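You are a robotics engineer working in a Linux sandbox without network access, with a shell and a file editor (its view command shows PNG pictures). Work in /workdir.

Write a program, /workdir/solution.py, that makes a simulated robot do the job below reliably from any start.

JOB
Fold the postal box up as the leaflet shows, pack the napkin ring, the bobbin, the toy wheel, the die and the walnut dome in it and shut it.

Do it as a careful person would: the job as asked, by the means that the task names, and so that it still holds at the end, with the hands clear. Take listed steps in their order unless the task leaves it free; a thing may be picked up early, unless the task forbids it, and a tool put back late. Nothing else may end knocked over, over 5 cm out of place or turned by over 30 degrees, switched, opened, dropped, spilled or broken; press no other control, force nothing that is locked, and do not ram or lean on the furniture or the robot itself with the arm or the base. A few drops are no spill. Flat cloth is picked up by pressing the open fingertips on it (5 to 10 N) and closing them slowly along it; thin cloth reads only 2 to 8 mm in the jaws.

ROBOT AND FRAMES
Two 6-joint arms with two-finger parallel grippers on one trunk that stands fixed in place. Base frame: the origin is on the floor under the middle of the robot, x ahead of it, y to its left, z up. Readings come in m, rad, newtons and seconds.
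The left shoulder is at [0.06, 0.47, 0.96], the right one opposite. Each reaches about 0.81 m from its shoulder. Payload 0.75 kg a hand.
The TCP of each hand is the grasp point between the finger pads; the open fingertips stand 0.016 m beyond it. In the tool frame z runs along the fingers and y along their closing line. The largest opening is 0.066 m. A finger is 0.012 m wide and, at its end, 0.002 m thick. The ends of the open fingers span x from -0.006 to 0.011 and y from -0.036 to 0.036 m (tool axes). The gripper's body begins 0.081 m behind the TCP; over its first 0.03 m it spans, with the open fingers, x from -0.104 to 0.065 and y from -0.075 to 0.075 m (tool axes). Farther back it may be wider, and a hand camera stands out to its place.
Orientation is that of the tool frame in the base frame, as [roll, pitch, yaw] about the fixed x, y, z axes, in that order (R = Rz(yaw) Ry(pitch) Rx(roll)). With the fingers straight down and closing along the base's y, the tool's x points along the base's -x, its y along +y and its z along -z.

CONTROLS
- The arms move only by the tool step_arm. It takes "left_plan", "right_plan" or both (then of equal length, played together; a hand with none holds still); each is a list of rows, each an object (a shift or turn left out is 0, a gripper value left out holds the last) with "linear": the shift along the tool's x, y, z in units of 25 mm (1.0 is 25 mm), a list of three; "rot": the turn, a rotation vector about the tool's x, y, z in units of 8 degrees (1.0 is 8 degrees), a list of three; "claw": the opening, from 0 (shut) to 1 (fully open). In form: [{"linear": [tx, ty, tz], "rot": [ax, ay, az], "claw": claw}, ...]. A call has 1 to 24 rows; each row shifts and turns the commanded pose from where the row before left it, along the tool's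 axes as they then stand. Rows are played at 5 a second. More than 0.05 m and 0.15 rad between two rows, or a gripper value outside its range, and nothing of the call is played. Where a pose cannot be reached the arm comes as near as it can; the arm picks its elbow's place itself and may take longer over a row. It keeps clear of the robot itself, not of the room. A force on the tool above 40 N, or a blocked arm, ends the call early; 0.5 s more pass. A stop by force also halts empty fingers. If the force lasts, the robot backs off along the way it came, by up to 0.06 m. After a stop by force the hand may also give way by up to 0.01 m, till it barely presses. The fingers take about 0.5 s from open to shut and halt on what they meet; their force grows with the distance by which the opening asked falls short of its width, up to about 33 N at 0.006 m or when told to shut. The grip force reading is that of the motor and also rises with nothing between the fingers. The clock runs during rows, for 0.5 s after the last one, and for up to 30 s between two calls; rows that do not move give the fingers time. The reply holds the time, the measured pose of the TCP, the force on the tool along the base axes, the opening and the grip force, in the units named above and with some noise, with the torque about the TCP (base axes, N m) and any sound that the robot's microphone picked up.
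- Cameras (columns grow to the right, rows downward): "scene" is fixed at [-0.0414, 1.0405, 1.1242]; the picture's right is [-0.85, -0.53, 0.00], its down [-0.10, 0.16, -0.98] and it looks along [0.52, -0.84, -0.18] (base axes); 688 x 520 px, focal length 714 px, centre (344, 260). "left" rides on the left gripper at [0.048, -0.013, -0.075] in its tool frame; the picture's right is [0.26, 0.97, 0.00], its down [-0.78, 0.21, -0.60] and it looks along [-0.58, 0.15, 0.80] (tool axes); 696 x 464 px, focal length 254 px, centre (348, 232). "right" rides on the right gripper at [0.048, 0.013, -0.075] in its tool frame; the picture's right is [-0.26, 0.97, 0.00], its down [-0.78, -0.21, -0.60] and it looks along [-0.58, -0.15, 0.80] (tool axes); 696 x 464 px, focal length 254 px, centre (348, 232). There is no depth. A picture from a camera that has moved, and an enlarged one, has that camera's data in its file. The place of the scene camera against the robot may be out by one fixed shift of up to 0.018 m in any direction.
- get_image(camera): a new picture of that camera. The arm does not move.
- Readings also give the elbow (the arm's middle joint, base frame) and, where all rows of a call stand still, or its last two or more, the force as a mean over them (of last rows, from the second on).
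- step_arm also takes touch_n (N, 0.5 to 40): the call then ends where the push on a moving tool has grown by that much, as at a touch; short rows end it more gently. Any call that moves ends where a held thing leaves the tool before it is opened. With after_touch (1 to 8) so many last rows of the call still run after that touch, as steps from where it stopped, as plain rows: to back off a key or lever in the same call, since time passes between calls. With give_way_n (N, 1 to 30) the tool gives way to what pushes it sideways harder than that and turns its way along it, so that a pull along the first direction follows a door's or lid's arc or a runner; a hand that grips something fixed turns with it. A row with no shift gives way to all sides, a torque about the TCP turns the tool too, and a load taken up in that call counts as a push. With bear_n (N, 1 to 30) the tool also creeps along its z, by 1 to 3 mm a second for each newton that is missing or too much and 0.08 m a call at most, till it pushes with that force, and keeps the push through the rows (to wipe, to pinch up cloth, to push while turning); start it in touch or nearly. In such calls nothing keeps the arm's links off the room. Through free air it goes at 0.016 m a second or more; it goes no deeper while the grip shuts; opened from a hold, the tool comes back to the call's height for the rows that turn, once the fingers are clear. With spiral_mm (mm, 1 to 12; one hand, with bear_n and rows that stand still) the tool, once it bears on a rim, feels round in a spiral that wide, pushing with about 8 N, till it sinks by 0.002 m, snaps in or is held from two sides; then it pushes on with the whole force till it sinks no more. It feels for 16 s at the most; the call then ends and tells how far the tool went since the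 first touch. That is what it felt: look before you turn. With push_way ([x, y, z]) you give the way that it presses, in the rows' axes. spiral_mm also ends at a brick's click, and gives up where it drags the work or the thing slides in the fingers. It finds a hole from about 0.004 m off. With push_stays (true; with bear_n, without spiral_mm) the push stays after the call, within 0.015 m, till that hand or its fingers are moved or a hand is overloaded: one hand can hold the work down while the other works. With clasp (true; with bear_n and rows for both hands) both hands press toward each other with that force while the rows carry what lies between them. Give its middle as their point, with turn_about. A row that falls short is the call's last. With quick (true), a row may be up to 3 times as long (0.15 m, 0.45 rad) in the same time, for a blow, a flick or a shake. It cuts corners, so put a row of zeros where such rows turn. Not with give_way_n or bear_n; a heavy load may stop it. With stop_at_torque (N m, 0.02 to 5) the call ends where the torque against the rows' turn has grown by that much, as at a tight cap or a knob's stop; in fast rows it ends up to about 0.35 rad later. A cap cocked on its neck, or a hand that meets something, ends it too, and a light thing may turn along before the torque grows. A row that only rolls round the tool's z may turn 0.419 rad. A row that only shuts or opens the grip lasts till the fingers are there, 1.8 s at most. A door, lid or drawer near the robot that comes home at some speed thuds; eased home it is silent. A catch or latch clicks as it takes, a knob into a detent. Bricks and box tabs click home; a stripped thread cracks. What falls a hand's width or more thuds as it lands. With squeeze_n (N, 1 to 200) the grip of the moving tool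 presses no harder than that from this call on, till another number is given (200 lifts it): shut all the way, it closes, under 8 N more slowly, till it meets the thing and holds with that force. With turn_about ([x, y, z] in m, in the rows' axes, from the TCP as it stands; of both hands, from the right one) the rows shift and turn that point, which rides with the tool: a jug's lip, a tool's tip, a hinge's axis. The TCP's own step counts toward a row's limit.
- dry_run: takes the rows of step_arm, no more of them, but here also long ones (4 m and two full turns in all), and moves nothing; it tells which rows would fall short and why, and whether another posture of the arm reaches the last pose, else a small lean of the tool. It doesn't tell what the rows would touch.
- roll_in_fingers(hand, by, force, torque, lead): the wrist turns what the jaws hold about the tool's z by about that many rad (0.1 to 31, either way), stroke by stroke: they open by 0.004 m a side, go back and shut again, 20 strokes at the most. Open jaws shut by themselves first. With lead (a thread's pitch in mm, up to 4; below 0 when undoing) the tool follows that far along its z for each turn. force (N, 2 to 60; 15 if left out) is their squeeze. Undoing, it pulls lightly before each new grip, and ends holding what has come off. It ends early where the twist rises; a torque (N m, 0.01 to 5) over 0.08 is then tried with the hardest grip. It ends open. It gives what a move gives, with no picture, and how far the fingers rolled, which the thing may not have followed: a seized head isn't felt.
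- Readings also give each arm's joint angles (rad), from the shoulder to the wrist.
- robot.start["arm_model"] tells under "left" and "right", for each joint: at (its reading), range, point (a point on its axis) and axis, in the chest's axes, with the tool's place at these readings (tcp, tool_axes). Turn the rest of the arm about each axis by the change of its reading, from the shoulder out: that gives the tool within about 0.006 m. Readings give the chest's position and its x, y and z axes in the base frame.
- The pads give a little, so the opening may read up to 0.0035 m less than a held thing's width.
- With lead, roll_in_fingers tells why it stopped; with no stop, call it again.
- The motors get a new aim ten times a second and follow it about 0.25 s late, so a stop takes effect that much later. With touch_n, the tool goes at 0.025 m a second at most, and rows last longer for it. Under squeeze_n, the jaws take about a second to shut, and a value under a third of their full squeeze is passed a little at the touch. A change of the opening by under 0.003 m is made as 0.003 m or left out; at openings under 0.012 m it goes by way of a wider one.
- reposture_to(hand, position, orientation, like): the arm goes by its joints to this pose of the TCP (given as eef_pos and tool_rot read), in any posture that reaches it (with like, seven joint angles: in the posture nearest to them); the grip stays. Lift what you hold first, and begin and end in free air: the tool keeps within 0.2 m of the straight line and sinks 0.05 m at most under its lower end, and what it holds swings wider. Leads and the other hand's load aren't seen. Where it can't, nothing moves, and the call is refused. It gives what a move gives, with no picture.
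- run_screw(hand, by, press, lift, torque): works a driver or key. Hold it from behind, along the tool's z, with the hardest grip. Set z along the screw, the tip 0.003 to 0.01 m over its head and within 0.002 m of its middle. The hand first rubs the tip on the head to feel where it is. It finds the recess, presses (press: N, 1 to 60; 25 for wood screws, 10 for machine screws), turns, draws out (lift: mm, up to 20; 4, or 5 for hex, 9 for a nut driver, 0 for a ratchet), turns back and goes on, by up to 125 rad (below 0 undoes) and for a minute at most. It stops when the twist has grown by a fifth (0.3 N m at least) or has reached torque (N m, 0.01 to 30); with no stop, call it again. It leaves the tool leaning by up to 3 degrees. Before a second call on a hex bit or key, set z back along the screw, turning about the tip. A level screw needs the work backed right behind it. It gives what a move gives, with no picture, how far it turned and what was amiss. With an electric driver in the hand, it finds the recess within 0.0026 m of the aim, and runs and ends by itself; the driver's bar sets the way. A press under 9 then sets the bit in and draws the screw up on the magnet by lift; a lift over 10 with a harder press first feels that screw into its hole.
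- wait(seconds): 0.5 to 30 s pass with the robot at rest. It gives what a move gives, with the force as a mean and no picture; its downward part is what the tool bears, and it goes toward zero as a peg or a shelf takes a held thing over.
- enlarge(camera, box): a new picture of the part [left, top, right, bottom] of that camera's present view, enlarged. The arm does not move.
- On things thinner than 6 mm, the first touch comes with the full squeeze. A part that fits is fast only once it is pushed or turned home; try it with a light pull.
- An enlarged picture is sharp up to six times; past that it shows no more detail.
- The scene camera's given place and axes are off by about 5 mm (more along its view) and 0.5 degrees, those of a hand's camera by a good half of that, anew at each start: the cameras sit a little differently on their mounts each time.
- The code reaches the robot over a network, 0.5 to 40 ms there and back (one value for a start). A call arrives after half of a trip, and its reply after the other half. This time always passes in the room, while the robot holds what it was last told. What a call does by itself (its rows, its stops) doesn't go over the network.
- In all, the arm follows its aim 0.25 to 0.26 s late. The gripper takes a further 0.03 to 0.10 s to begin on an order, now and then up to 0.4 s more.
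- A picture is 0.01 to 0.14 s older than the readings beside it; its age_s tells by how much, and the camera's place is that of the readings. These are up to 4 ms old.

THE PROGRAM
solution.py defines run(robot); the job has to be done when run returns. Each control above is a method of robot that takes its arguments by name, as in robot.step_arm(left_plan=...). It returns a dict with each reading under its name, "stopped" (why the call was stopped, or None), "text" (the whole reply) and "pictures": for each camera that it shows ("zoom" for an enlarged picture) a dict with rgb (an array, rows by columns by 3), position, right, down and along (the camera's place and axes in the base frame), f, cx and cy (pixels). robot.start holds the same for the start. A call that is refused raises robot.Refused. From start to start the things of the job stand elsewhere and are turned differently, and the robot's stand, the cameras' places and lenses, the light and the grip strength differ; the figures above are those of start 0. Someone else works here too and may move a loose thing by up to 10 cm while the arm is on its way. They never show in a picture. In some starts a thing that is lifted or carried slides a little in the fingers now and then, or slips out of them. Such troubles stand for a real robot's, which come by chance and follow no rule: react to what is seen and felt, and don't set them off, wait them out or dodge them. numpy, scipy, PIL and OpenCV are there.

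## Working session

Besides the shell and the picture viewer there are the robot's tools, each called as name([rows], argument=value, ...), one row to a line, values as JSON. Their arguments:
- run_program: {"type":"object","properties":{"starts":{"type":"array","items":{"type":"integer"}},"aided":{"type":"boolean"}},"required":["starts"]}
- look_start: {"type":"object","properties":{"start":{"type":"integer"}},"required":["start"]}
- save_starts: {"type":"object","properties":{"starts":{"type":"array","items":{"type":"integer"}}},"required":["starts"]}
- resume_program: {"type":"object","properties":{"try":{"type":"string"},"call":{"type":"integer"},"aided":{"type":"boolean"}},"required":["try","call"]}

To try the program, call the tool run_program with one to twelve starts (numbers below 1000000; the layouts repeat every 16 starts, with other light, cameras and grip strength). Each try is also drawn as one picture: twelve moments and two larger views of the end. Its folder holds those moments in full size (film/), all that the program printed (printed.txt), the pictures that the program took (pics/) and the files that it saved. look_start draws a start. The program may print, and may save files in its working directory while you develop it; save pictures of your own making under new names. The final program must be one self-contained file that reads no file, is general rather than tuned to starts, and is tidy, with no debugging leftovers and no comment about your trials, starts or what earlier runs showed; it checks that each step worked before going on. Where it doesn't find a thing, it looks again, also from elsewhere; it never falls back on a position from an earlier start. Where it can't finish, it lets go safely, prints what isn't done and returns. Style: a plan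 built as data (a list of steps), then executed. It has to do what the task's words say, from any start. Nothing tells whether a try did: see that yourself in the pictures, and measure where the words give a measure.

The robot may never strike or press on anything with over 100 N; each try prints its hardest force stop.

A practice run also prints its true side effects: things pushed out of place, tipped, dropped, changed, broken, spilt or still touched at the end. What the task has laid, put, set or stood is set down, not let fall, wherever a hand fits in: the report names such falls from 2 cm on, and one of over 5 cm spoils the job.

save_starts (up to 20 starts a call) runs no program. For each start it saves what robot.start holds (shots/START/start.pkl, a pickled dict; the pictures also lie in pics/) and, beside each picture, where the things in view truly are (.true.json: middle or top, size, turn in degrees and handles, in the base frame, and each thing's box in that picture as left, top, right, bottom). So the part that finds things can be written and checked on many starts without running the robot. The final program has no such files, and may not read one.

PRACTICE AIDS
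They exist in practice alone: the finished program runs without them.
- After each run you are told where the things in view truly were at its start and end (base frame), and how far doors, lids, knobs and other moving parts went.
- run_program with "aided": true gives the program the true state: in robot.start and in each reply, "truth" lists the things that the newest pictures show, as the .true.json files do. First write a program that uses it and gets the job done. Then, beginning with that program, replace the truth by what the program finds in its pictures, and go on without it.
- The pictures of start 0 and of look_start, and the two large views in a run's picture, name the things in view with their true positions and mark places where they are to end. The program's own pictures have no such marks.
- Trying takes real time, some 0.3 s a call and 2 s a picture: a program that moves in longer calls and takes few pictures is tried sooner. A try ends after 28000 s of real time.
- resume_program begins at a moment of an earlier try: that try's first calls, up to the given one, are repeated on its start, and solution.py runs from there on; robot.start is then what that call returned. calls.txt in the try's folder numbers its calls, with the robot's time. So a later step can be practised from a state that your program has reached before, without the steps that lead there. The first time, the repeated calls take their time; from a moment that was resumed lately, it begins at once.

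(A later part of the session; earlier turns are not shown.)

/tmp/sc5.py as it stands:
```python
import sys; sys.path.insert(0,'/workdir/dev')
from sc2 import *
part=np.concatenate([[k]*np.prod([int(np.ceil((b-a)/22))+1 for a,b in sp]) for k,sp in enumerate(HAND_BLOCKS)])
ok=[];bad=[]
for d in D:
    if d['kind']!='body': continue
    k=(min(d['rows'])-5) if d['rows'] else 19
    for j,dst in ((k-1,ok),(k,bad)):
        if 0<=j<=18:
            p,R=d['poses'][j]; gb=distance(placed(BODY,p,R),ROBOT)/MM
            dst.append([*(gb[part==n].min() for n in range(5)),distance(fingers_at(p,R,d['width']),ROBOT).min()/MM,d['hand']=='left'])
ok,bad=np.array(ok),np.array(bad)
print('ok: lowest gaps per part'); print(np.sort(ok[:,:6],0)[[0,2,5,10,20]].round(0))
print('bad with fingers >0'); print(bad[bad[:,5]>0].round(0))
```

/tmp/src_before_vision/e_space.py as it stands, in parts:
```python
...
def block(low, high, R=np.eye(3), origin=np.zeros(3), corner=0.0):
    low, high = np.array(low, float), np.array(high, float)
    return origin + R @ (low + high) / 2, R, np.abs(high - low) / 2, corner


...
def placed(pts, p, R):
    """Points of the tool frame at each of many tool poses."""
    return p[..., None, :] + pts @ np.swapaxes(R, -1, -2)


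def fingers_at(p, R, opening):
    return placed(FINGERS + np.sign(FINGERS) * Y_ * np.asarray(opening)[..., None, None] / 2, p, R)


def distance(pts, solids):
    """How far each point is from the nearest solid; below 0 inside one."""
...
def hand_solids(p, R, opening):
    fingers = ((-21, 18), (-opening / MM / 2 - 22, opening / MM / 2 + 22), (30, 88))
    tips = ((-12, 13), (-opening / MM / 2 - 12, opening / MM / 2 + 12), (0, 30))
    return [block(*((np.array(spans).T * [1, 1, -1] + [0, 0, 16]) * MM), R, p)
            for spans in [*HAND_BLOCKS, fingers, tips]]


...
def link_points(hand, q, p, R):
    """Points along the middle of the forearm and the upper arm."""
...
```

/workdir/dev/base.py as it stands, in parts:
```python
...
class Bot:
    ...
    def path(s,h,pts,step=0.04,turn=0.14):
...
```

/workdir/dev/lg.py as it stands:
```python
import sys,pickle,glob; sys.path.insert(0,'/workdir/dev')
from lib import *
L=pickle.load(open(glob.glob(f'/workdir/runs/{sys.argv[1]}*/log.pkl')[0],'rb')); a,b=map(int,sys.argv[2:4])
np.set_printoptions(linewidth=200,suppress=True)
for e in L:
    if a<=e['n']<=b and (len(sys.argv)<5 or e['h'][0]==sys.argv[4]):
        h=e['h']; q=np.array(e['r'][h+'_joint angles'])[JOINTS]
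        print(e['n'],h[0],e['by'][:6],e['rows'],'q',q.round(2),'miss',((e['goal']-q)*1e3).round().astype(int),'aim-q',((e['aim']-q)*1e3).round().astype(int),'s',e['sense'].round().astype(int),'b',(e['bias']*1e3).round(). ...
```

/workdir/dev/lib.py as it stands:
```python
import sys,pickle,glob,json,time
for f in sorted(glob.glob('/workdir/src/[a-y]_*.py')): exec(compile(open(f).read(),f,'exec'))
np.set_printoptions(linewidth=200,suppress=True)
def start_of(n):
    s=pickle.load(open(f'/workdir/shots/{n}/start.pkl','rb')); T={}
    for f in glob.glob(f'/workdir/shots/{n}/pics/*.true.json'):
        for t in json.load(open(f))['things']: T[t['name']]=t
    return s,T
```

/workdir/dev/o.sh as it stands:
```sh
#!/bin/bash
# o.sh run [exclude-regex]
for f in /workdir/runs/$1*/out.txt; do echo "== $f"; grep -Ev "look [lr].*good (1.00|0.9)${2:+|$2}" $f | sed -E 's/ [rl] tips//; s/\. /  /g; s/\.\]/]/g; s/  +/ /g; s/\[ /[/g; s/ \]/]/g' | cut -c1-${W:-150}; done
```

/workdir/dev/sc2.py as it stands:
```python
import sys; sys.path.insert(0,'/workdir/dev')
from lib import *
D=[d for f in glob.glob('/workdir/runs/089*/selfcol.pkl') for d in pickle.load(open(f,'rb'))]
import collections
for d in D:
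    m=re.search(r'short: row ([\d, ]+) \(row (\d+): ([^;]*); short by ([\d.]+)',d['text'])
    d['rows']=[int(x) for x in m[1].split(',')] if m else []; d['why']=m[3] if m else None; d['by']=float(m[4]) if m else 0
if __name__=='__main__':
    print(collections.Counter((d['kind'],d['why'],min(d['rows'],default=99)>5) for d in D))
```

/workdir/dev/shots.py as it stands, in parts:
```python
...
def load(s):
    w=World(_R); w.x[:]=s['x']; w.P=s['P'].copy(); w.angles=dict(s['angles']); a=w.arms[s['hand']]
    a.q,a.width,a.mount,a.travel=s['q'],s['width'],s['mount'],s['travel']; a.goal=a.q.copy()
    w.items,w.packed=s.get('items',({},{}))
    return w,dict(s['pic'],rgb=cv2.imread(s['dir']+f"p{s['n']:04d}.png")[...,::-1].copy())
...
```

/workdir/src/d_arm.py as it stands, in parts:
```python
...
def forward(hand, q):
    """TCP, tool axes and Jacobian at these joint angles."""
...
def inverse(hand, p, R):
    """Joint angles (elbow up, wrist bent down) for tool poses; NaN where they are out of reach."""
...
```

```bash
cd /workdir; cat >> /tmp/sc5.py <<'EOF'
print()
# which tool-frame points are never inside the deck in an ok pose, yet are inside in unexplained bad ones
G=np.array(list(product(range(-130,101,6),range(-96,97,6),range(-150,-20,6))))*MM
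for hand in HANDS:
    free=np.zeros(len(G),bool); B=[]
    for d in D:
        if d['kind']!='body' or d['hand']!=hand: continue
        k=(min(d['rows'])-5) if d['rows'] else 19
        if k>0: free|=distance(placed(G,*d['poses'][k-1]),ROBOT)<0
        if 0<=k<=18: B.append((d['poses'][k],d['width']))
    for (p,R),w in B:
        g=min(distance(placed(BODY,p,R),ROBOT).min(),distance(fingers_at(p,R,w),ROBOT).min())
        if g>.001:
            ins=(distance(placed(G,p,R),ROBOT)<0)&~free
            c=G[ins]/MM; near=c[np.argsort(distance(G[ins],hand_solids(np.zeros(3),np.eye(3),w)))[:2]] if len(c) else None
            print(hand,round(g/MM),round(w/MM),'cam',round(distance((p+R@[.048,.013*(1 if hand=='right' else -1),-.075])[None],ROBOT)[0]/MM),len(c),near.tolist() if len(c) else None,p.round(2),'q',inverse(hand,p,R).round(1))
EOF
python /tmp/sc5.py | tail -14
```

```text
 [12. 12. 43. 98. 49.  5.  0.]
 [ 1.  7. 50. 99. 38.  4.  1.]
 [-6. 37. 18. 17. 25.  9.  1.]
 [-6. 52. 17.  9. 27. 41.  1.]
 [ 4. 46. 32. 41. 42. 25.  1.]
 [-4. 42. 34. 40. 33. 43.  1.]]

left 4 3 cam 69 2 [[-28.0, -96.0, -138.0], [-34.0, -96.0, -144.0]] [0.23 0.43 0.79] q [-0.2  0.1  2.7  0.6  0.6 -2.7]
right 2 66 cam 13 13 [[26.0, -42.0, -60.0], [26.0, -36.0, -60.0]] [ 0.22 -0.16  0.79] q [ 1.2  0.3  2.2 -0.4  0.5  1.7]
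right 15 5 cam 40 1 [[-4.0, -60.0, -48.0]] [ 0.22 -0.4   0.79] q [ 0.4  0.   2.7 -0.   0.5  1.5]
right 2 5 cam 8 32 [[20.0, 30.0, -66.0], [20.0, 30.0, -60.0]] [ 0.21 -0.18  0.77] q [1.1 0.3 2.2 0.1 0.6 0.2]
right 10 5 cam 65 32 [[-22.0, -90.0, -90.0], [-22.0, -90.0, -84.0]] [ 0.23 -0.38  0.82] q [ 0.1 -0.1  2.8  0.6  0.6  1. ]
right 3 5 cam 53 4 [[-28.0, -84.0, -78.0], [-34.0, -84.0, -78.0]] [ 0.2  -0.41  0.79] q [0.3 0.1 2.6 0.1 0.8 1.7]
right 5 66 cam 16 21 [[26.0, -36.0, -54.0], [26.0, -30.0, -54.0]] [0.2  0.07 0.78] q [1.3 0.9 1.  0.  1.2 1.3]
```

```bash
cd /workdir; for s in 5 6 7 8 1; do echo == $s; grep -B4 "STOP" runs/086_start$s/out.txt | grep -v "look\|doubt\|route\| T " | sed -E 's/ [rl] tips//; s/\. /  /g; s/\.\]/]/g; s/  +/ /g; s/\[ /[/g; s/ \]/]/g; s/the force on the tool passed its limit//' | cut -c1-125; done; ls -d runs/086*
```

```text
== 5
 57 left bobbin: [386.2 104.2 83.4] [378.8 63 83.5] lag [1.1 -0.5 6.4] F [6 1 -3] w 41.8/41.8 sq 0
 STOP 66 stopped in row 6 (right hand):  at 40 N (the readings are from after the stop); th
--
 137 roll 29 95 53.8: [-2.3 83.8 26.7] [-1.8 38.1 0.8] lag [-0.3 0.2 2.1] F [0 0 19] w 52.5/53.8 sq 0
 138 roll 35 123 36.2: [-2.4 69.1 22.7] [-2.2 38.9 1.3] lag [-0.1 -1.4 1.2] F [-1 2 20] w 37.0/36.2 sq 0
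 139 roll 33 144 26.5: [-2.2 62.5 16.7] [-2.2 39.4 1.3] lag [-0.2 -2 1.1] F [1 2 20] w 27.8/26.5 sq 3
 140 roll 19 165 18.9: [-1.6 60.6 13] [-1.6 40.8 6] lag [-0.6 -4 -4.1] F [-6 1 29] w 21.0/18.9 sq 6
 STOP 141 stopped in row 8 (right hand):  at 40 N (the readings are from after the stop); th
--
 247 down: [-2.3 -38.2 0.4] [-2.2 -95.1 -2.4] lag [-0 0.2 1] F [1 0 22] w 57.0/57.0 sq 0
 248 roll 35 109 45.2: [-2.4 -39.3 1.4] [-3 -74.9 25.9] lag [0.5 0.3 2.1] F [-1 -2 20] w 43.2/45.2 sq 0
 249 roll 35 136 29.5: [-2.8 -40.4 1.3] [-3 -65.8 19.1] lag [0.5 2.6 1.2] F [-2 -5 18] w 31.0/29.5 sq 0
 250 roll 27 157 20.8: [-2.7 -41.1 3.1] [-2.7 -61.2 13.7] lag [0.3 3.4 -0.9] F [-1 -2 23] w 22.7/20.8 sq 7
 STOP 251 stopped in row 7 (right hand):  at 47 N (the readings are from after the stop); th
--
 388 pry 9 50.5: [116.1 -1.8 0.9] [166.1 -1.6 7.4] lag [1.8 0.5 1.4] F [17 2 26] w 50.5/44.2 sq 15
 389 pry 18 49.6: [115.8 -2.1 1.1] [163.9 -1.9 15.1] lag [1.7 0.7 1.5] F [15 -1 24] w 50.0/41.1 sq 14
 390 pry 27 48.7: [115.7 -3.3 1.3] [159.6 -2.9 22] lag [2.1 1.9 1.7] F [14 -1 28] w 48.5/41.1 sq 8
 391 pry 36 47.0: [114.5 -2.9 1.8] [151.1 -3.6 26.2] lag [4.1 2.1 2.2] F [10 -4 20] w 44.0/38.0 sq 7
 STOP 392 stopped in row 3 (right hand): the held thing left the tool; the commanded pose is now the measured one
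--
 467 sweep 68: [100 24.7 14.6] [52.8 24.1 60.8] lag [-1 -2.2 14.2] F [7 -12 -9] w 66.0/66.0 sq 0
 468 sweep 83: [91.3 25 19.4] [44.1 24.6 65.6] lag [0.7 -2.6 11.3] F [6 -11 -8] w 66.0/66.0 sq 0
 469 sweep 86: [89.5 25 20.1] [42.5 24.7 66.4] lag [0.8 -2.6 10.7] F [6 -10 -8] w 66.0/66.0 sq 0
 472 upright: [88.8 25.5 20.9] [42 25.1 67.4] lag [0.9 -3.1 9.8] F [8 -6 -8] w 66.0/66.0 sq 0
 STOP 473 stopped in row 2 (right hand):  at 46 N (the readings are from after the stop); th
--
 508 roll 104: [89.9 22.5 32.8] [54.7 22.4 47] lag [-1.3 -0.4 -1.8] F [-1 1 -0] w 38.0/39.2 sq 0
 510 roll 116: [90.9 21.8 35.3] [56.4 21.7 43.5] lag [-1.9 0.2 -4.4] F [1 5 4] w 35.5/35.9 sq 1
 511 roll 128: [88.7 22.2 33.1] [56.3 22.2 35.6] lag [0.5 -0.1 -2.4] F [1 6 4] w 32.5/32.3 sq 0
 512 roll 140: [87.5 21.8 32.8] [59.8 21.7 30.5] lag [1.3 0.3 -2.3] F [2 9 6] w 27.8/28.6 sq 0
 STOP 513 stopped in row 2 (left hand): the held thing left the tool; the commanded pose is now the measured one
 515 roll 152: [88.4 20.6 28.1] [65.8 20.8 26] lag [-0.1 1.1 -2.7] F [-3 -6 8] w 22.7/24.3 sq 2
 516 roll 168: [88.4 19.9 26.4] [69.7 20 24.8] lag [1.5 1.8 -6.6] F [-2 -2 8] w 18.7/17.1 sq 9
 STOP 517 stopped in row 17 (left hand): the held thing left the tool; the commanded pose is now the measured one
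 STOP 519 stopped in row 2 (left hand): the held thing left the tool; the commanded pose is now the measured one
--
 587 touch: [-185.5 115.7 -0.9] [-185.9 50 2.2] lag [-0.2 0.2 1.1] F [-1 -1 6] w 65.8/66.0 sq 0
 590 down: [-186 113.6 -0.8] [-186 51.1 1.9] lag [0.2 -1 1.3] F [-0 2 25] w 62.5/62.7 sq 0
 STOP 591 stopped in row 1 (right hand):  at 40 N (the readings are from after the stop); th
== 6
 109 drag: [83.9 2.2 0.2] [28.7 3.8 0.4] lag [-0.7 -0.4 1.2] F [-11 -1 18] w 55.2/56.0 sq 0
 STOP 110 stopped in row 4 (right hand):  at 40 N (the readings are from after the stop); th
--
 323 pin: [-168.8 2.3 2.4] [-168.8 -2 2.4] lag [-1.2 -0.2 0.8] F [0 -1 17] w 4.3/4.0 sq 0
 STOP 327 stopped in row 1 (right hand):  at 40 N (the readings are from after the stop); th
== 7
 41 took toy wheel: [235.4 -88.1 22.4] [227.3 -110.8 22.1] lag [-10.2 -5.2 -16.1] F [-3 3 12] w 24.1/0.0 sq 17
Trying to fold the right side to 24 degrees: the toy wheel is not in the fingers.
 STOP 42 stopped in row 3 (right hand): the held thing left the tool; the commanded pose is now the measured one
--
Trying to fold the right side to 24 degrees: the bobbin is not in the fingers.
 STOP 78 stopped in row 2 (right hand): the held thing left the tool; the commanded pose is now the measured one
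--
 93 took toy wheel: [228.2 -70.4 21.2] [221.1 -92.7 20.9] lag [-7.8 -5.7 -15] F [-3 3 13] w 23.4/0.0 sq 18
Trying to fold the right side to 24 degrees: the toy wheel is not in the fingers.
 STOP 94 stopped in row 3 (right hand): the held thing left the tool; the commanded pose is now the measured one
== 8
== 1
 131 down: [-0.9 96.5 -2] [-0.8 38 0.7] lag [-0.1 0.1 0.7] F [2 2 19] w 58.6/58.3 sq 1
 132 roll 35 106 47.5: [-0.4 75.9 28.6] [-0.2 38.1 1.9] lag [-0.7 0.8 1.2] F [2 1 18] w 46.3/47.5 sq 0
 133 roll 35 133 31.2: [-0.6 63.3 19.2] [-0.6 38.8 2] lag [-0.4 0 1.2] F [4 -0 22] w 30.0/31.2 sq 0
 134 roll 25 160 19.8: [-0.8 61.7 14.4] [-1 41 4.4] lag [-0 -3.8 -2.7] F [-2 2 23] w 23.0/19.8 sq 6
 STOP 135 stopped in row 6 (right hand):  at 44 N (the readings are from after the stop); th
--
 239 down: [-1.4 92.2 -2.3] [-1.4 36.9 0.5] lag [-0.1 -0 0.9] F [-0 -0 20] w 55.4/55.7 sq 0
 240 roll 35 111 44.9: [-1.4 72 26.5] [-1.1 36.8 1.4] lag [-0.3 1.2 1.9] F [-1 -1 23] w 43.2/44.9 sq 0
 241 roll 34 138 29.5: [-1.3 61.5 18] [-1.2 37.3 1.4] lag [-0.2 0.1 1.4] F [-1 -2 27] w 29.3/29.5 sq 0
 242 roll 24 159 21.0: [-0.8 61.7 13.1] [-0.7 40.5 3.5] lag [-0.5 -4.2 -1.5] F [-4 1 25] w 23.3/21.0 sq 6
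 STOP 243 stopped in row 6 (right hand):  at 42 N (the readings are from after the stop); th
--
 330 down: [-2.2 -38.7 0.5] [-2.4 -95.7 -2.3] lag [0.1 0.2 0.9] F [-0 1 17] w 57.1/57.6 sq 0
 331 roll 35 106 46.4: [-2.1 -39.2 1.5] [-2.2 -77.2 28.5] lag [-0.1 0.1 1.2] F [-4 -3 22] w 46.6/46.4 sq 0
 332 roll 35 133 30.7: [-2.3 -39.8 1.7] [-2.3 -63.7 18.6] lag [0.1 0.2 1.5] F [-1 -2 21] w 29.3/30.7 sq 0
 333 roll 26 159 19.4: [-2.4 -41.2 4.4] [-2.2 -60.9 14.4] lag [0.2 3.1 -2.4] F [-1 -2 28] w 22.1/19.4 sq 8
 STOP 334 stopped in row 7 (right hand):  at 43 N (the readings are from after the stop); th
runs/086_start1
runs/086_start2
runs/086_start5
runs/086_start6
runs/086_start7
runs/086_start8
```

```bash
cd /workdir; python dev/lg.py 086_start5 62 66; echo; python dev/lg.py 086_start6 106 110; echo;  python dev/lg.py 086_start6 320 327; echo; python dev/lg.py 086_start5 588 591; echo; python dev/lg.py 086_start5 458 473 | cut -c1-150| sed -n '1,4p;12,20p'
```

```text
62 r move 3 q [0.63 0.32 2.34 0.01 0.51 1.5 ] miss [ 2  2  0 -2  1  4] aim-q [ 0 14  2  4  1 -3] s [-1  1  1  1 -1 -1] b [ 0 -8 -4] F [0 1 1]
63 r press 1 q [0.63 0.32 2.34 0.01 0.52 1.5 ] miss [ 2 -1  2 -4 -5  4] aim-q [ 0  6 -2  2 -5 -3] s [-1  0  0  1 -1 -1] b [ 0 -8 -4] F [-2 -1  2]
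64 r press 1 q [0.63 0.32 2.34 0.01 0.51 1.5 ] miss [ 3 -5  2 -2  1  4] aim-q [ 2 16 -1  4 -3 -3] s [-1  0  0  1 -1 -1] b [ 0 -8 -4] F [-2 -2 11]
65 r press 1 q [0.63 0.32 2.34 0.01 0.51 1.5 ] miss [ 3 -5  2 -2  1  4] aim-q [ 3 20 -1  3 -5 -3] s [-1  0  0  1 -1 -1] b [ 0 -8 -4] F [-3 -3 16]
66 r press 6 q [0.69 0.37 2.24 0.   0.56 1.57] miss [ 40  31 -78   6  44  53] aim-q [ 51  65 -92  16  40  53] s [ 1  1 -1  1  1  1] b [ 0 -8 -4] F [-2  2  8]

106 r press 1 q [ 0.92  0.43  2.13 -0.03  0.58  1.84] miss [ 0 -4  0 -3  1  6] aim-q [ 3  4 -1 -3 -7 12] s [ 1  0  0  0 -1 -1] b [ 0 -9 -3] F [ 0 -2  2]
107 r press 1 q [ 0.92  0.43  2.13 -0.03  0.58  1.84] miss [ 0 -5  0 -3  1  4] aim-q [ 3 18  0 -6 -8 13] s [ 1  0  0  0 -1 -1] b [ 0 -9 -3] F [-2 -2 12]
108 r press 1 q [ 0.93  0.43  2.13 -0.04  0.58  1.85] miss [-2 -5  0  4  1 -3] aim-q [ 2 24  1 -1 -9 10] s [ 1  0  0  0 -1 -1] b [ 0 -9 -3] F [-4 -4 16]
109 r press 6 q [ 0.9   0.55  1.89 -0.04  0.7   1.85] miss [ 0 -9  9  2 -4 -8] aim-q [ -5  26  -5  -3 -10   3] s [-1  1 -1  0  1 -1] b [ 0 -9 -3] F [-8 -8 18]
110 r press 6 q [ 0.89  0.58  1.82 -0.03  0.73  1.84] miss [ -13   86 -182   -3   94    3] aim-q [ -18  123 -188   -6   82   12] s [-1  1 -1  0  1  0] b [ 0 -9 -3] F [2 1 5]

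320 r move 2 q [0.92 0.58 1.89 0.1  1.04 0.22] miss [ 0 -2  0  0 -5  0] aim-q [ -7  18 -16   3   0  -7] s [ 0  1  1  1 -1 -1] b [ -7   0 -20] F [-1 -3  2]
321 r press 1 q [0.92 0.58 1.89 0.1  1.03 0.22] miss [ 0 -5  6  0  2 -1] aim-q [ -7  19 -14   1   2  -8] s [ 0  0  0  1 -1 -1] b [ -7   0 -20] F [-2 -2  4]
322 r press 1 q [0.92 0.58 1.89 0.1  1.03 0.22] miss [-1 -5  4  1  3 -1] aim-q [ -8  37 -10   1  -1 -10] s [ 0  0  0  1 -1 -1] b [ -7   0 -20] F [ 0 -2 13]
323 r press 1 q [0.92 0.58 1.89 0.1  1.03 0.22] miss [ 0 -5  4  0  3  0] aim-q [ -7  42  -6   0  -2 -11] s [ 0  0  0  1 -1 -1] b [ -7   0 -20] F [ 1  0 17]
325 l move 5 q [ 0.94  0.91  1.02 -0.21  1.18  1.71] miss [-6 -9  7  4 -9 -3] aim-q [  1  -6   8   5 -11   5] s [ 1  1  1 -1 -1  1] b [  5 -17  -5] F [0 2 2]
326 l move 5 q [ 0.94  0.94  1.03 -0.21  1.13  1.72] miss [-4 -4  8  0 -4  1] aim-q [ -1  -8  15   6 -12   7] s [ 1  1  1 -1 -1  1] b [  2 -23  -1] F [1 0 2]
327 l do 2 q [ 0.94  0.94  1.03 -0.21  1.12  1.74] miss [ -4  -4   8   2   1 -17] aim-q [ -1  -8  15   8  -7 -11] s [ 1  1  1 -1 -1  1] b [  0 -26   5] F [ 1 -2  2]

588 r press 2 q [1.01 0.66 1.7  0.   1.16 0.11] miss [-2 -6  3 -1  0  1] aim-q [-3 14  7 11 -5 -9] s [-1  0  0  0 -1 -1] b [  0 -11   3] F [-4 -3  8]
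589 r press 1 q [1.01 0.66 1.7  0.   1.16 0.11] miss [-2 -6  3 -3  0  3] aim-q [ -4  32  12   9 -10  -8] s [-1  0  0  0 -1 -1] b [  0 -11   3] F [-1  0 21]
590 r press 1 q [1.01 0.66 1.7  0.   1.16 0.11] miss [-2 -6  3 -3  0  3] aim-q [ -4  39  15   7 -14  -8] s [-1  0  0  0 -1 -1] b [  0 -11   3] F [-2  1 25]
591 r pry 2 q [1.01 0.66 1.7  0.01 1.16 0.11] miss [-3 -6  4 -5  0 -2] aim-q [ -5  39  16   5 -14 -13] s [-1  0  0  0 -1 -1] b [  0 -11   3] F [-2  0 -1]

458 l move 9 q [ 0.83  1.04  1.09  1.2   0.75 -0.75] miss [ 1 -7  3  0  1 -3] aim-q [  3  -1  -7  22  -3 -13] s [ 1  1 -1  1 -1 -1] b [  0 -15  -3] F 
459 l move 6 q [ 0.88  1.04  1.1   1.23  0.71 -0.75] miss [ 0 -5  6  5 -1 -5] aim-q [  3  -3  11  27  -4 -17] s [ 1  1  1  1 -1 -1] b [  1 -18  -2] F 
460 l press 1 q [ 0.88  1.05  1.1   1.24  0.7  -0.76] miss [ 2 -3  2  1  0 -8] aim-q [  6  13   5  14  -4 -19] s [ 1  1 -1  1 -1 -1] b [  2 -19   0] F
461 l press 2 q [ 0.9   1.05  1.1   1.24  0.69 -0.76] miss [-5 -5 10  8 -2 -2] aim-q [ 28 -14  13  29   1 -12] s [ 1  0  1  1 -1  0] b [  2 -19   0] F
469 l trace 2 q [ 0.98  1.    1.13  1.22  0.63 -0.68] miss [ -3 -17   2   4   2   5] aim-q [ 32 -66   8  33   9   2] s [ 1 -1  1 -1 -1  1] b [  2 -19 
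470 l trace 2 q [ 0.98  1.    1.13  1.22  0.63 -0.68] miss [ -3 -17   2   4   1   3] aim-q [ 33 -66   8  34   7   0] s [ 1 -1  1 -1 -1  1] b [  2 -19 
471 l trace 2 q [ 0.98  1.    1.13  1.22  0.63 -0.67] miss [ -3 -15   2   9   1  -7] aim-q [ 33 -69   8  40   8  -8] s [ 1 -1  1 -1 -1  1] b [  2 -19 
472 l trace 2 q [ 0.98  1.    1.14  1.23  0.63 -0.68] miss [ -3 -14  -3  -1   3   7] aim-q [ 32 -70   2  31  11   5] s [ 1 -1  1 -1 -1  1] b [  2 -19 
473 l trace 2 q [ 0.95  1.    1.14  1.19  0.64 -0.7 ] miss [ 12 -29  -4  19  17  35] aim-q [ 33 -86   0  41  32  31] s [-1 -1  1 -1  1  1] b [  2 -19 
```

```bash
cd /workdir; cat > dev/gap.py <<'EOF'
import sys; sys.path.insert(0,'/workdir/dev')
from lib import *
L=pickle.load(open(glob.glob(f'/workdir/runs/{sys.argv[1]}*/log.pkl')[0],'rb')); a,b=map(int,sys.argv[2:4]); Q={};W={}
for e in L:
    h=e['h']; Q[h]=np.array(e['r'][h+'_joint angles'])[JOINTS]; W[h]=e['r'][h+'_grip_width']; o=HANDS[h=='left']
    if a<=e['n']<=b and o in Q:
        op,oR,_=forward(o,Q[o]); hs=hand_solids(op,oR,W[o]); ls=[block(x-.035,x+.035) for x in link_points(o,Q[o],op,oR)]
        p,R,_=forward(h,Q[h]); mine=np.vstack([placed(BODY,p,R),fingers_at(p,R,W[h])]); ml=link_points(h,Q[h],p,R)
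        print(e['n'],h[0],p.round(3),'hand-hand',round(distance(mine,hs).min()/MM),'hand-link',round(distance(mine,ls).min()/MM),'link-hand',round((distance(ml,hs).min()-.035)/MM),'deck',round(distance(mine,ROBOT).min()/MM),'table',round((placed(BODY,p,R)[:,2].min()-TABLE)/MM))
EOF
python dev/gap.py 086_start5 464 473; W=150 dev/o.sh 086_start5 'pry|doubt' | awk '/\[10\]/,/\[13\]/' | grep -v "^ *[0-9]* \(roll\|touch\|down\)" | head -50
```

```text
464 l [ 0.357 -0.121  0.773] hand-hand 25 hand-link 74 link-hand 147 deck 123 table 17
465 l [ 0.355 -0.121  0.773] hand-hand 24 hand-link 74 link-hand 146 deck 121 table 17
466 l [ 0.344 -0.128  0.783] hand-hand 15 hand-link 64 link-hand 140 deck 111 table 26
467 l [ 0.341 -0.129  0.786] hand-hand 14 hand-link 61 link-hand 138 deck 107 table 31
468 l [ 0.333 -0.134  0.79 ] hand-hand 8 hand-link 57 link-hand 134 deck 100 table 35
469 l [ 0.331 -0.135  0.791] hand-hand 6 hand-link 56 link-hand 133 deck 98 table 36
470 l [ 0.331 -0.135  0.791] hand-hand 6 hand-link 56 link-hand 133 deck 98 table 36
471 l [ 0.331 -0.135  0.792] hand-hand 6 hand-link 55 link-hand 133 deck 98 table 37
472 l [ 0.331 -0.134  0.792] hand-hand 6 hand-link 55 link-hand 134 deck 98 table 36
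473 l [ 0.349 -0.121  0.787] hand-hand 24 hand-link 70 link-hand 143 deck 115 table 34
MARK 357 672s 387s [10] fold the inner wall to 16 degrees
 route from [0.182 0.332] 38 -> [0.11 0.325] 40 right cost 0.35 score 0.84 {'most': 34} (-1, 10)
 367 drag: [-41.7 0.4 -0] [-96.7 -0.5 -0] lag [-1.9 -0.9 1.5] F [9 0 9] w 55.0/56.0 sq 0
 368 drag: [-78.5 -1.7 0.1] [-133.3 -3.1 0] lag [-1.3 0.5 1.5] F [9 1 12] w 54.8/56.0 sq 0
 T 371 {left back ear: 79, left front ear: 81, right side: 84, right back ear: 85, right front ear: 80, front wall: 0, box: (0.309, -0.147, 39.0, 0)}
 route from [0.115 0.324] 39 -> here right cost 0.06 score 1.24 {'most': 44} (-1, 10)
 STOP 392 stopped in row 3 (right hand): the held thing left the tool; the commanded pose is now the measured one
 T 398 {inner wall: 8, wall top: 5, right front ear: 81, right side: 85, box: (0.292, -0.142, 35.0, 0)}
 SYNC place
 route from [0.107 0.31] 36 -> [0.09 0.337] 36 right cost 0.35 score 0.90 {'most': 34} (-1, 10)
 407 drag: [-26.7 -9 0.2] [-65.1 -47.7 0] lag [-0.9 -1.8 1.4] F [7 8 15] w 54.5/56.0 sq 0
 T 410 {wall top: 6, box: (0.301, -0.173, 35.0, 0)}
 route from [0.091 0.337] 35 -> here right cost 0.06 score 1.24 {'most': 44} (-1, 10)
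 T 433 {inner wall: 47, wall top: 9, right side: 84, box: (0.297, -0.175, 35.0, 0)}
MARK 433 810s 457s [11] fold the inner wall to 52 degrees
MARK 433 810s 457s [12] lock the front wall
 route from [0.088 0.337] 35 -> [0.07 0.361] 36 left cost 0.50 score 0.81 {'tilt': -45} (1, -36)
 443 drag: [-20.3 -23.1 -0.5] [-75.3 -25.6 -0.3] lag [0.2 -3.5 1.9] F [4 7 12] w 55.0/56.0 sq 0
 T 446 {right front ear: 80, inner wall: 46, box: (0.299, -0.201, 36.0, 0)}
 route from [0.07 0.356] 36 -> here left cost 0.50 score 0.81 {'tilt': -45} (1, -36)
 450 look r n 102 good 0.79 dx [0.5 0.6 0.1] err [2.6 -1.6] -0.1 
 456 pin: [-20.3 -1.3 -0.2] [-23.8 0.7 -0.1] lag [1.9 0.3 1.6] F [-7 -1 23] w 4.0/4.0 sq 0
 460 low: [143.5 22.5 2] [97.7 21.9 48.1] lag [-1.2 -0.2 1.1] F [4 11 13] w 65.0/66.0 sq 0
 461 wedge: [131.3 21.7 2.2] [84.5 22.1 48.7] lag [2.7 0.2 0.7] F [7 3 4] w 66.0/66.0 sq 0
 462 wedge: [131 21.2 2.3] [84.7 20.6 49] lag [-7.3 1 0.5] F [10 3 9] w 65.8/66.0 sq 0
 463 wedge: [127 19.3 2.5] [80 19 48.9] lag [-13 2.6 0.5] F [12 -1 6] w 66.0/66.0 sq 0
 464 wedge: [118.4 20.7 2.4] [71.4 20.6 48.7] lag [-4.4 1.2 0.6] F [11 -2 6] w 66.0/66.0 sq 0
 465 wedge: [116.2 21.6 2.6] [69.3 21.2 49] lag [-2.3 0.5 0.3] F [12 0 5] w 66.0/66.0 sq 0
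 466 sweep 40: [102.1 23.1 12.3] [55.8 23 59.3] lag [6.7 -0.9 8.4] F [2 -8 -8] w 66.0/66.0 sq 0
 467 sweep 68: [100 24.7 14.6] [52.8 24.1 60.8] lag [-1 -2.2 14.2] F [7 -12 -9] w 66.0/66.0 sq 0
 468 sweep 83: [91.3 25 19.4] [44.1 24.6 65.6] lag [0.7 -2.6 11.3] F [6 -11 -8] w 66.0/66.0 sq 0
 469 sweep 86: [89.5 25 20.1] [42.5 24.7 66.4] lag [0.8 -2.6 10.7] F [6 -10 -8] w 66.0/66.0 sq 0
 472 upright: [88.8 25.5 20.9] [42 25.1 67.4] lag [0.9 -3.1 9.8] F [8 -6 -8] w 66.0/66.0 sq 0
 STOP 473 stopped in row 2 (right hand): the force on the tool passed its limit at 46 N (the readings are from after the stop); th
Trying to lock the front wall: the left arm was stopped in row 2 (right hand): the force on the tool passed its limit at 46 N (the readings are from a
 T 482 {inner wall: 55, wall top: 8, right front ear: 81, front wall: 48, left front ear: 82, right side: 80, left side: 81, box: (0.295, -0.203, 37.0
 route from [0.065 0.354] 37 -> here left cost 0.50 score 0.68 {'tilt': -45} (1, -36)
 485 look r n 107 good 0.49 dx [0.2 0.3 0.4] err [1.9 -1.6] -0.0 
 491 pin: [-17.8 -2.1 -0.5] [-20.9 -0.3 -0.5] lag [-0.6 1.1 2] F [4 -2 19] w 3.5/4.0 sq 0
 492 look l n 73 good 0.82 dx [0.2 -0 -0] err [1.8 -1.4] -0.1 {'front wall': (49, 48), 'wall top': (8, 7), 'inner wall': (55, 55)}
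 495 low: [122.4 23.2 2.2] [76.3 23.3 48] lag [2 -1.2 1] F [-1 4 8] w 65.0/66.0 sq 0
 496 wedge: [122.5 23.1 2.1] [76.2 23.1 48.3] lag [-1.3 -1 0.9] F [4 5 8] w 65.3/66.0 sq 0
 497 wedge: [112.5 23.1 2.2] [66.4 23.2 48.7] lag [4.6 -1 0.7] F [1 6 3] w 65.5/66.0 sq 0
 498 sweep 40: [99 22.7 20.7] [52.8 23.7 67.8] lag [9.7 -1.1 0] F [1 -6 -5] w 66.0/66.0 sq 2
 499 sweep 68: [94.3 24.3 23.3] [47.6 24.5 69.9] lag [4.2 -2.2 5.5] F [3 -7 -7] w 66.0/66.0 sq 2
 500 sweep 83: [89.6 24.5 24.1] [42.6 24.4 70.5] lag [2.2 -2.2 6.6] F [4 -5 -5] w 66.0/66.0 sq 2
 501 sweep 86: [89 24.5 24.1] [42 24.1 70.5] lag [1.4 -2.1 6.6] F [6 -4 -6] w 66.0/66.0 sq 2
 504 upright: [88.6 23.7 26] [41.8 23.5 72.6] lag [1.2 -1.5 4.8] F [5 -5 -8] w 66.0/66.0 sq 2
 STOP 513 stopped in row 2 (left hand): the held thing left the tool; the commanded pose is now the measured one
 STOP 517 stopped in row 17 (left hand): the held thing left the tool; the commanded pose is now the measured one
```

```bash
cd /workdir; W=150 dev/o.sh 086_start6 'doubt' | awk '/\[10\]/,/\[13\]/' | grep -v "drag\|route\|wedge\|sweep" | head -70
```

```text
MARK 444 822s 435s [10] fold the inner wall to 16 degrees
 454 touch: [113.8 -1.8 2.9] [178.9 -1.9 -1.4] lag [1.1 1.8 -0.9] F [-10 -2 10] w 65.2/66.0 sq 0
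 457 down: [115.7 -1.8 1.3] [178.7 -2 -1.6] lag [-2.2 0.1 0.1] F [15 1 26] w 63.1/62.1 sq 3
 459 pry 3 55.4: [115.2 -2.4 0.7] [169.8 -1.9 1.8] lag [4.1 0.3 1.8] F [19 0 28] w 54.6/47.8 sq 14
 460 pry 15 53.6: [114.9 -2.7 0.8] [167.5 -2.2 12.4] lag [3.8 0.6 2] F [10 -1 28] w 53.9/44.7 sq 16
 461 pry 24 52.7: [114.7 -2.7 1] [164 -2.3 20.6] lag [3.9 0.6 1.9] F [1 -2 31] w 53.1/44.7 sq 7
 462 pry 33 51.5: [114.8 -2.8 1.1] [159.5 -2.9 28.1] lag [3.8 0.9 1.8] F [-10 -1 34] w 52.2/44.7 sq 5
 463 pry 39 50.9: [120.8 -0.5 0.9] [155.3 -1.7 27.8] lag [1 -0.6 4.2] F [-5 -3 19] w 43.7/44.7 sq 0
 T 468 {inner wall: -1, wall top: 8, front wall: 0, left back ear: 81, box: (0.323, -0.148, 39.0, 0)}
 475 touch: [115.5 0.9 2] [181.1 0.8 -1.1] lag [-0.8 -0.8 0.3] F [-10 -2 6] w 65.7/66.0 sq 0
 478 down: [116.5 0.7 1.1] [177.3 0.7 -1.4] lag [-0.6 0.2 1.1] F [13 0 26] w 60.9/61.4 sq 0
 480 pry 3 59.4: [115.1 0.7 1.2] [174.5 0.4 3.6] lag [1.4 0.3 1.6] F [17 2 26] w 59.5/49.5 sq 13
 481 pry 15 58.1: [114.8 0.5 1.5] [171.1 0.3 16.1] lag [1.8 0.4 1.4] F [13 1 30] w 58.1/49.5 sq 14
 482 pry 24 56.4: [114.5 0.5 1.4] [166.7 0.3 23.6] lag [1.8 0.3 1.9] F [7 1 29] w 56.7/49.5 sq 6
 483 pry 33 54.5: [117.7 -0.5 2.1] [160.9 -0.3 29.6] lag [0.4 1.2 2.2] F [11 1 18] w 51.2/46.4 sq 9
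 484 pry 39 49.4: [117.8 -0.4 1.7] [156.4 -0.2 32.8] lag [-1.2 1.1 1.8] F [12 -0 26] w 49.6/43.3 sq 4
 T 488 {right front ear: 77, wall top: 17, box: (0.319, -0.152, 38.0, 0)}
MARK 488 905s 473s [11] fold the inner wall to 52 degrees
 494 touch: [113.2 -0.4 1.6] [178.9 -0.4 -1.2] lag [0.5 0.4 0.5] F [-3 -1 11] w 65.8/66.0 sq 0
 497 down: [114 -0.1 1.4] [175.9 0.2 -1.1] lag [-0.8 -0.4 0.6] F [9 -0 19] w 62.0/61.6 sq 0
 499 pry 3 59.7: [112.1 -0.3 1.3] [172 -0.7 3.6] lag [1.7 0.2 1.5] F [14 0 20] w 59.9/49.8 sq 9
 500 pry 15 57.5: [111.8 -0.4 1.4] [167.8 -0.8 15.4] lag [2.1 0.1 1.6] F [11 1 31] w 57.8/49.8 sq 9
 501 pry 24 55.2: [111.6 -0.4 1.4] [162.6 -0.7 23] lag [2.3 0.1 1.8] F [6 1 30] w 55.4/46.7 sq 5
 502 pry 33 52.2: [113.6 -0.7 2.4] [156 -0.4 29.3] lag [1.4 0.2 1.5] F [10 -1 21] w 50.3/43.6 sq 10
 503 pry 42 46.6: [113.7 -0.4 1.7] [148.4 -0.1 32] lag [0.6 -0.1 2.2] F [12 0 21] w 46.1/40.5 sq 5
 504 roll 44 108 29.0: [114.6 -0.8 2.5] [143.7 -0.6 30.8] lag [-4.1 0.3 -2.6] F [9 -1 24] w 40.6/29.0 sq 11
 T 509 {right front ear: 73, wall top: 28, box: (0.303, -0.161, 38.0, 0)}
 SYNC place
 511 look r n 76 good 0.89 dx [-0.1 -0.1 0.4] err [-1.3 -0.3] -0.1 {'inner wall': (-2, -1)}
 515 touch: [111.6 -1 1.9] [176.5 -1 -1.1] lag [-0.1 1 0.3] F [-7 -1 9] w 65.0/66.0 sq 0
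 518 down: [112.5 -1.3 1] [170.9 -1.3 -1.3] lag [-0.3 0.4 1] F [19 4 28] w 58.5/59.4 sq 0
 520 pry 3 56.0: [109.7 -1 1.3] [165.5 -1.2 3.6] lag [2.3 0.1 1.5] F [17 0 26] w 55.9/47.6 sq 6
 521 pry 15 52.2: [109.2 -1.2 1.2] [156.4 -1.3 12.6] lag [4.4 0.2 2.4] F [8 1 28] w 48.6/44.5 sq 2
 522 roll 31 87 38.4: [109.8 -1.2 1.6] [143.4 -1.2 21.1] lag [2.1 0.2 1.9] F [-1 -0 20] w 38.8/38.4 sq 1
 523 roll 44 115 25.7: [111.8 -0.9 1.6] [128.7 -0.8 17.7] lag [1.4 -0.1 3.1] F [4 -1 20] w 23.4/25.7 sq 0
 524 roll 44 135 13.4: [111.8 -1 1.7] [120.4 -1.1 9.9] lag [1 0.1 2.7] F [1 -1 17] w 11.9/13.4 sq 0
 T 529 {right front ear: 76, inner wall: 1, wall top: 64, box: (0.299, -0.164, 37.0, 0)}
MARK 529 980s 507s [12] lock the front wall
 537 look r n 72 good 0.69 dx [1.5 0.1 0.1] err [-1.9 -1.7] 0.9 
 543 pin: [-19.2 -1.8 0.2] [-24.1 1.1 0.2] lag [1.5 0.4 1.3] F [-2 -2 23] w 5.7/4.0 sq 0
 544 look l n 120 good 0.78 dx [0.7 0.1 0.3] err [-1.9 -1.9] 0.8 {'front wall': (0, 0), 'wall top': (64, 64), 'inner wall': (1, 1)}
 547 low: [143 23.1 0.6] [96.6 22.6 46.4] lag [-0.4 -0.8 1.9] F [-0 9 10] w 65.2/66.0 sq 0
Trying to lock the front wall: the finger does not get under the front wall.
 562 look r n 78 good 0.64 dx [0.2 0.2 -0.2] err [-2.7 -0.5] 0.5 
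 568 pin: [-19.2 -1.3 -0.3] [-23.5 1.1 -0.3] lag [1.3 0.1 1.8] F [-3 -0 20] w 5.0/4.0 sq 0
 569 look l n 82 good 0.89 dx [0.3 -0 0.3] err [-2.7 -0.5] 0.5 {'front wall': (1, 0), 'wall top': (63, 64), 'inner wall': (1, 1)}
 572 low: [142.2 23.2 1.2] [96 22.9 47.2] lag [0.3 -1 1.3] F [2 5 10] w 65.2/66.0 sq 0
 584 upright: [89.1 26.9 19.5] [42.1 26.4 65.9] lag [0.7 -4.4 10.6] F [8 -1 -10] w 66.1/66.0 sq 1
 585 roll 56: [99.7 26.5 23.8] [60.6 26.2 61.7] lag [-5.3 -4.1 12.3] F [7 -2 -12] w 54.5/41.2 sq 29
 586 roll 78: [102.1 24.8 20.3] [62.2 24.7 52.1] lag [-10.2 -2.6 8.2] F [9 0 -4] w 51.0/45.3 sq 31
 587 roll 91: [99.3 24.8 22.3] [55.7 24.7 48.3] lag [-6.5 -2.6 5.7] F [8 6 -1] w 50.7/42.4 sq 31
 588 roll 104: [96.1 24.5 24.1] [49.4 24.5 43.3] lag [-1.8 -2.3 3.8] F [6 4 -5] w 50.5/39.2 sq 30
 590 roll 116: [85.2 18.2 42.2] [37.1 18 55.1] lag [10.2 3.5 -14.1] F [1 2 0] w 49.8/35.9 sq 28
Trying to lock the front wall: the inner wall does not go over.
Traceback (most recent call last):
 File "/workdir/dev/rig.py", line 109, in go
 OPT['step']=k; OPT['level']=levels.get(k,1); mark(w,k,plan[k].what); carry_out(w,P,plan[k:])
 ~~~~~~~~~^^^^^^^^^^^^^^
 File "/workdir/src/m_run.py", line 42, in carry_out
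 world.find_box()
 ~~~~~~~~~~~~~~^^
 File "/workdir/dev/rig.py", line 80, in find_box
 if OPT['fails']>OPT.get('maxfails',2): raise SystemExit
 ^^^^^^^^^^^^^^^^
SystemExit
```

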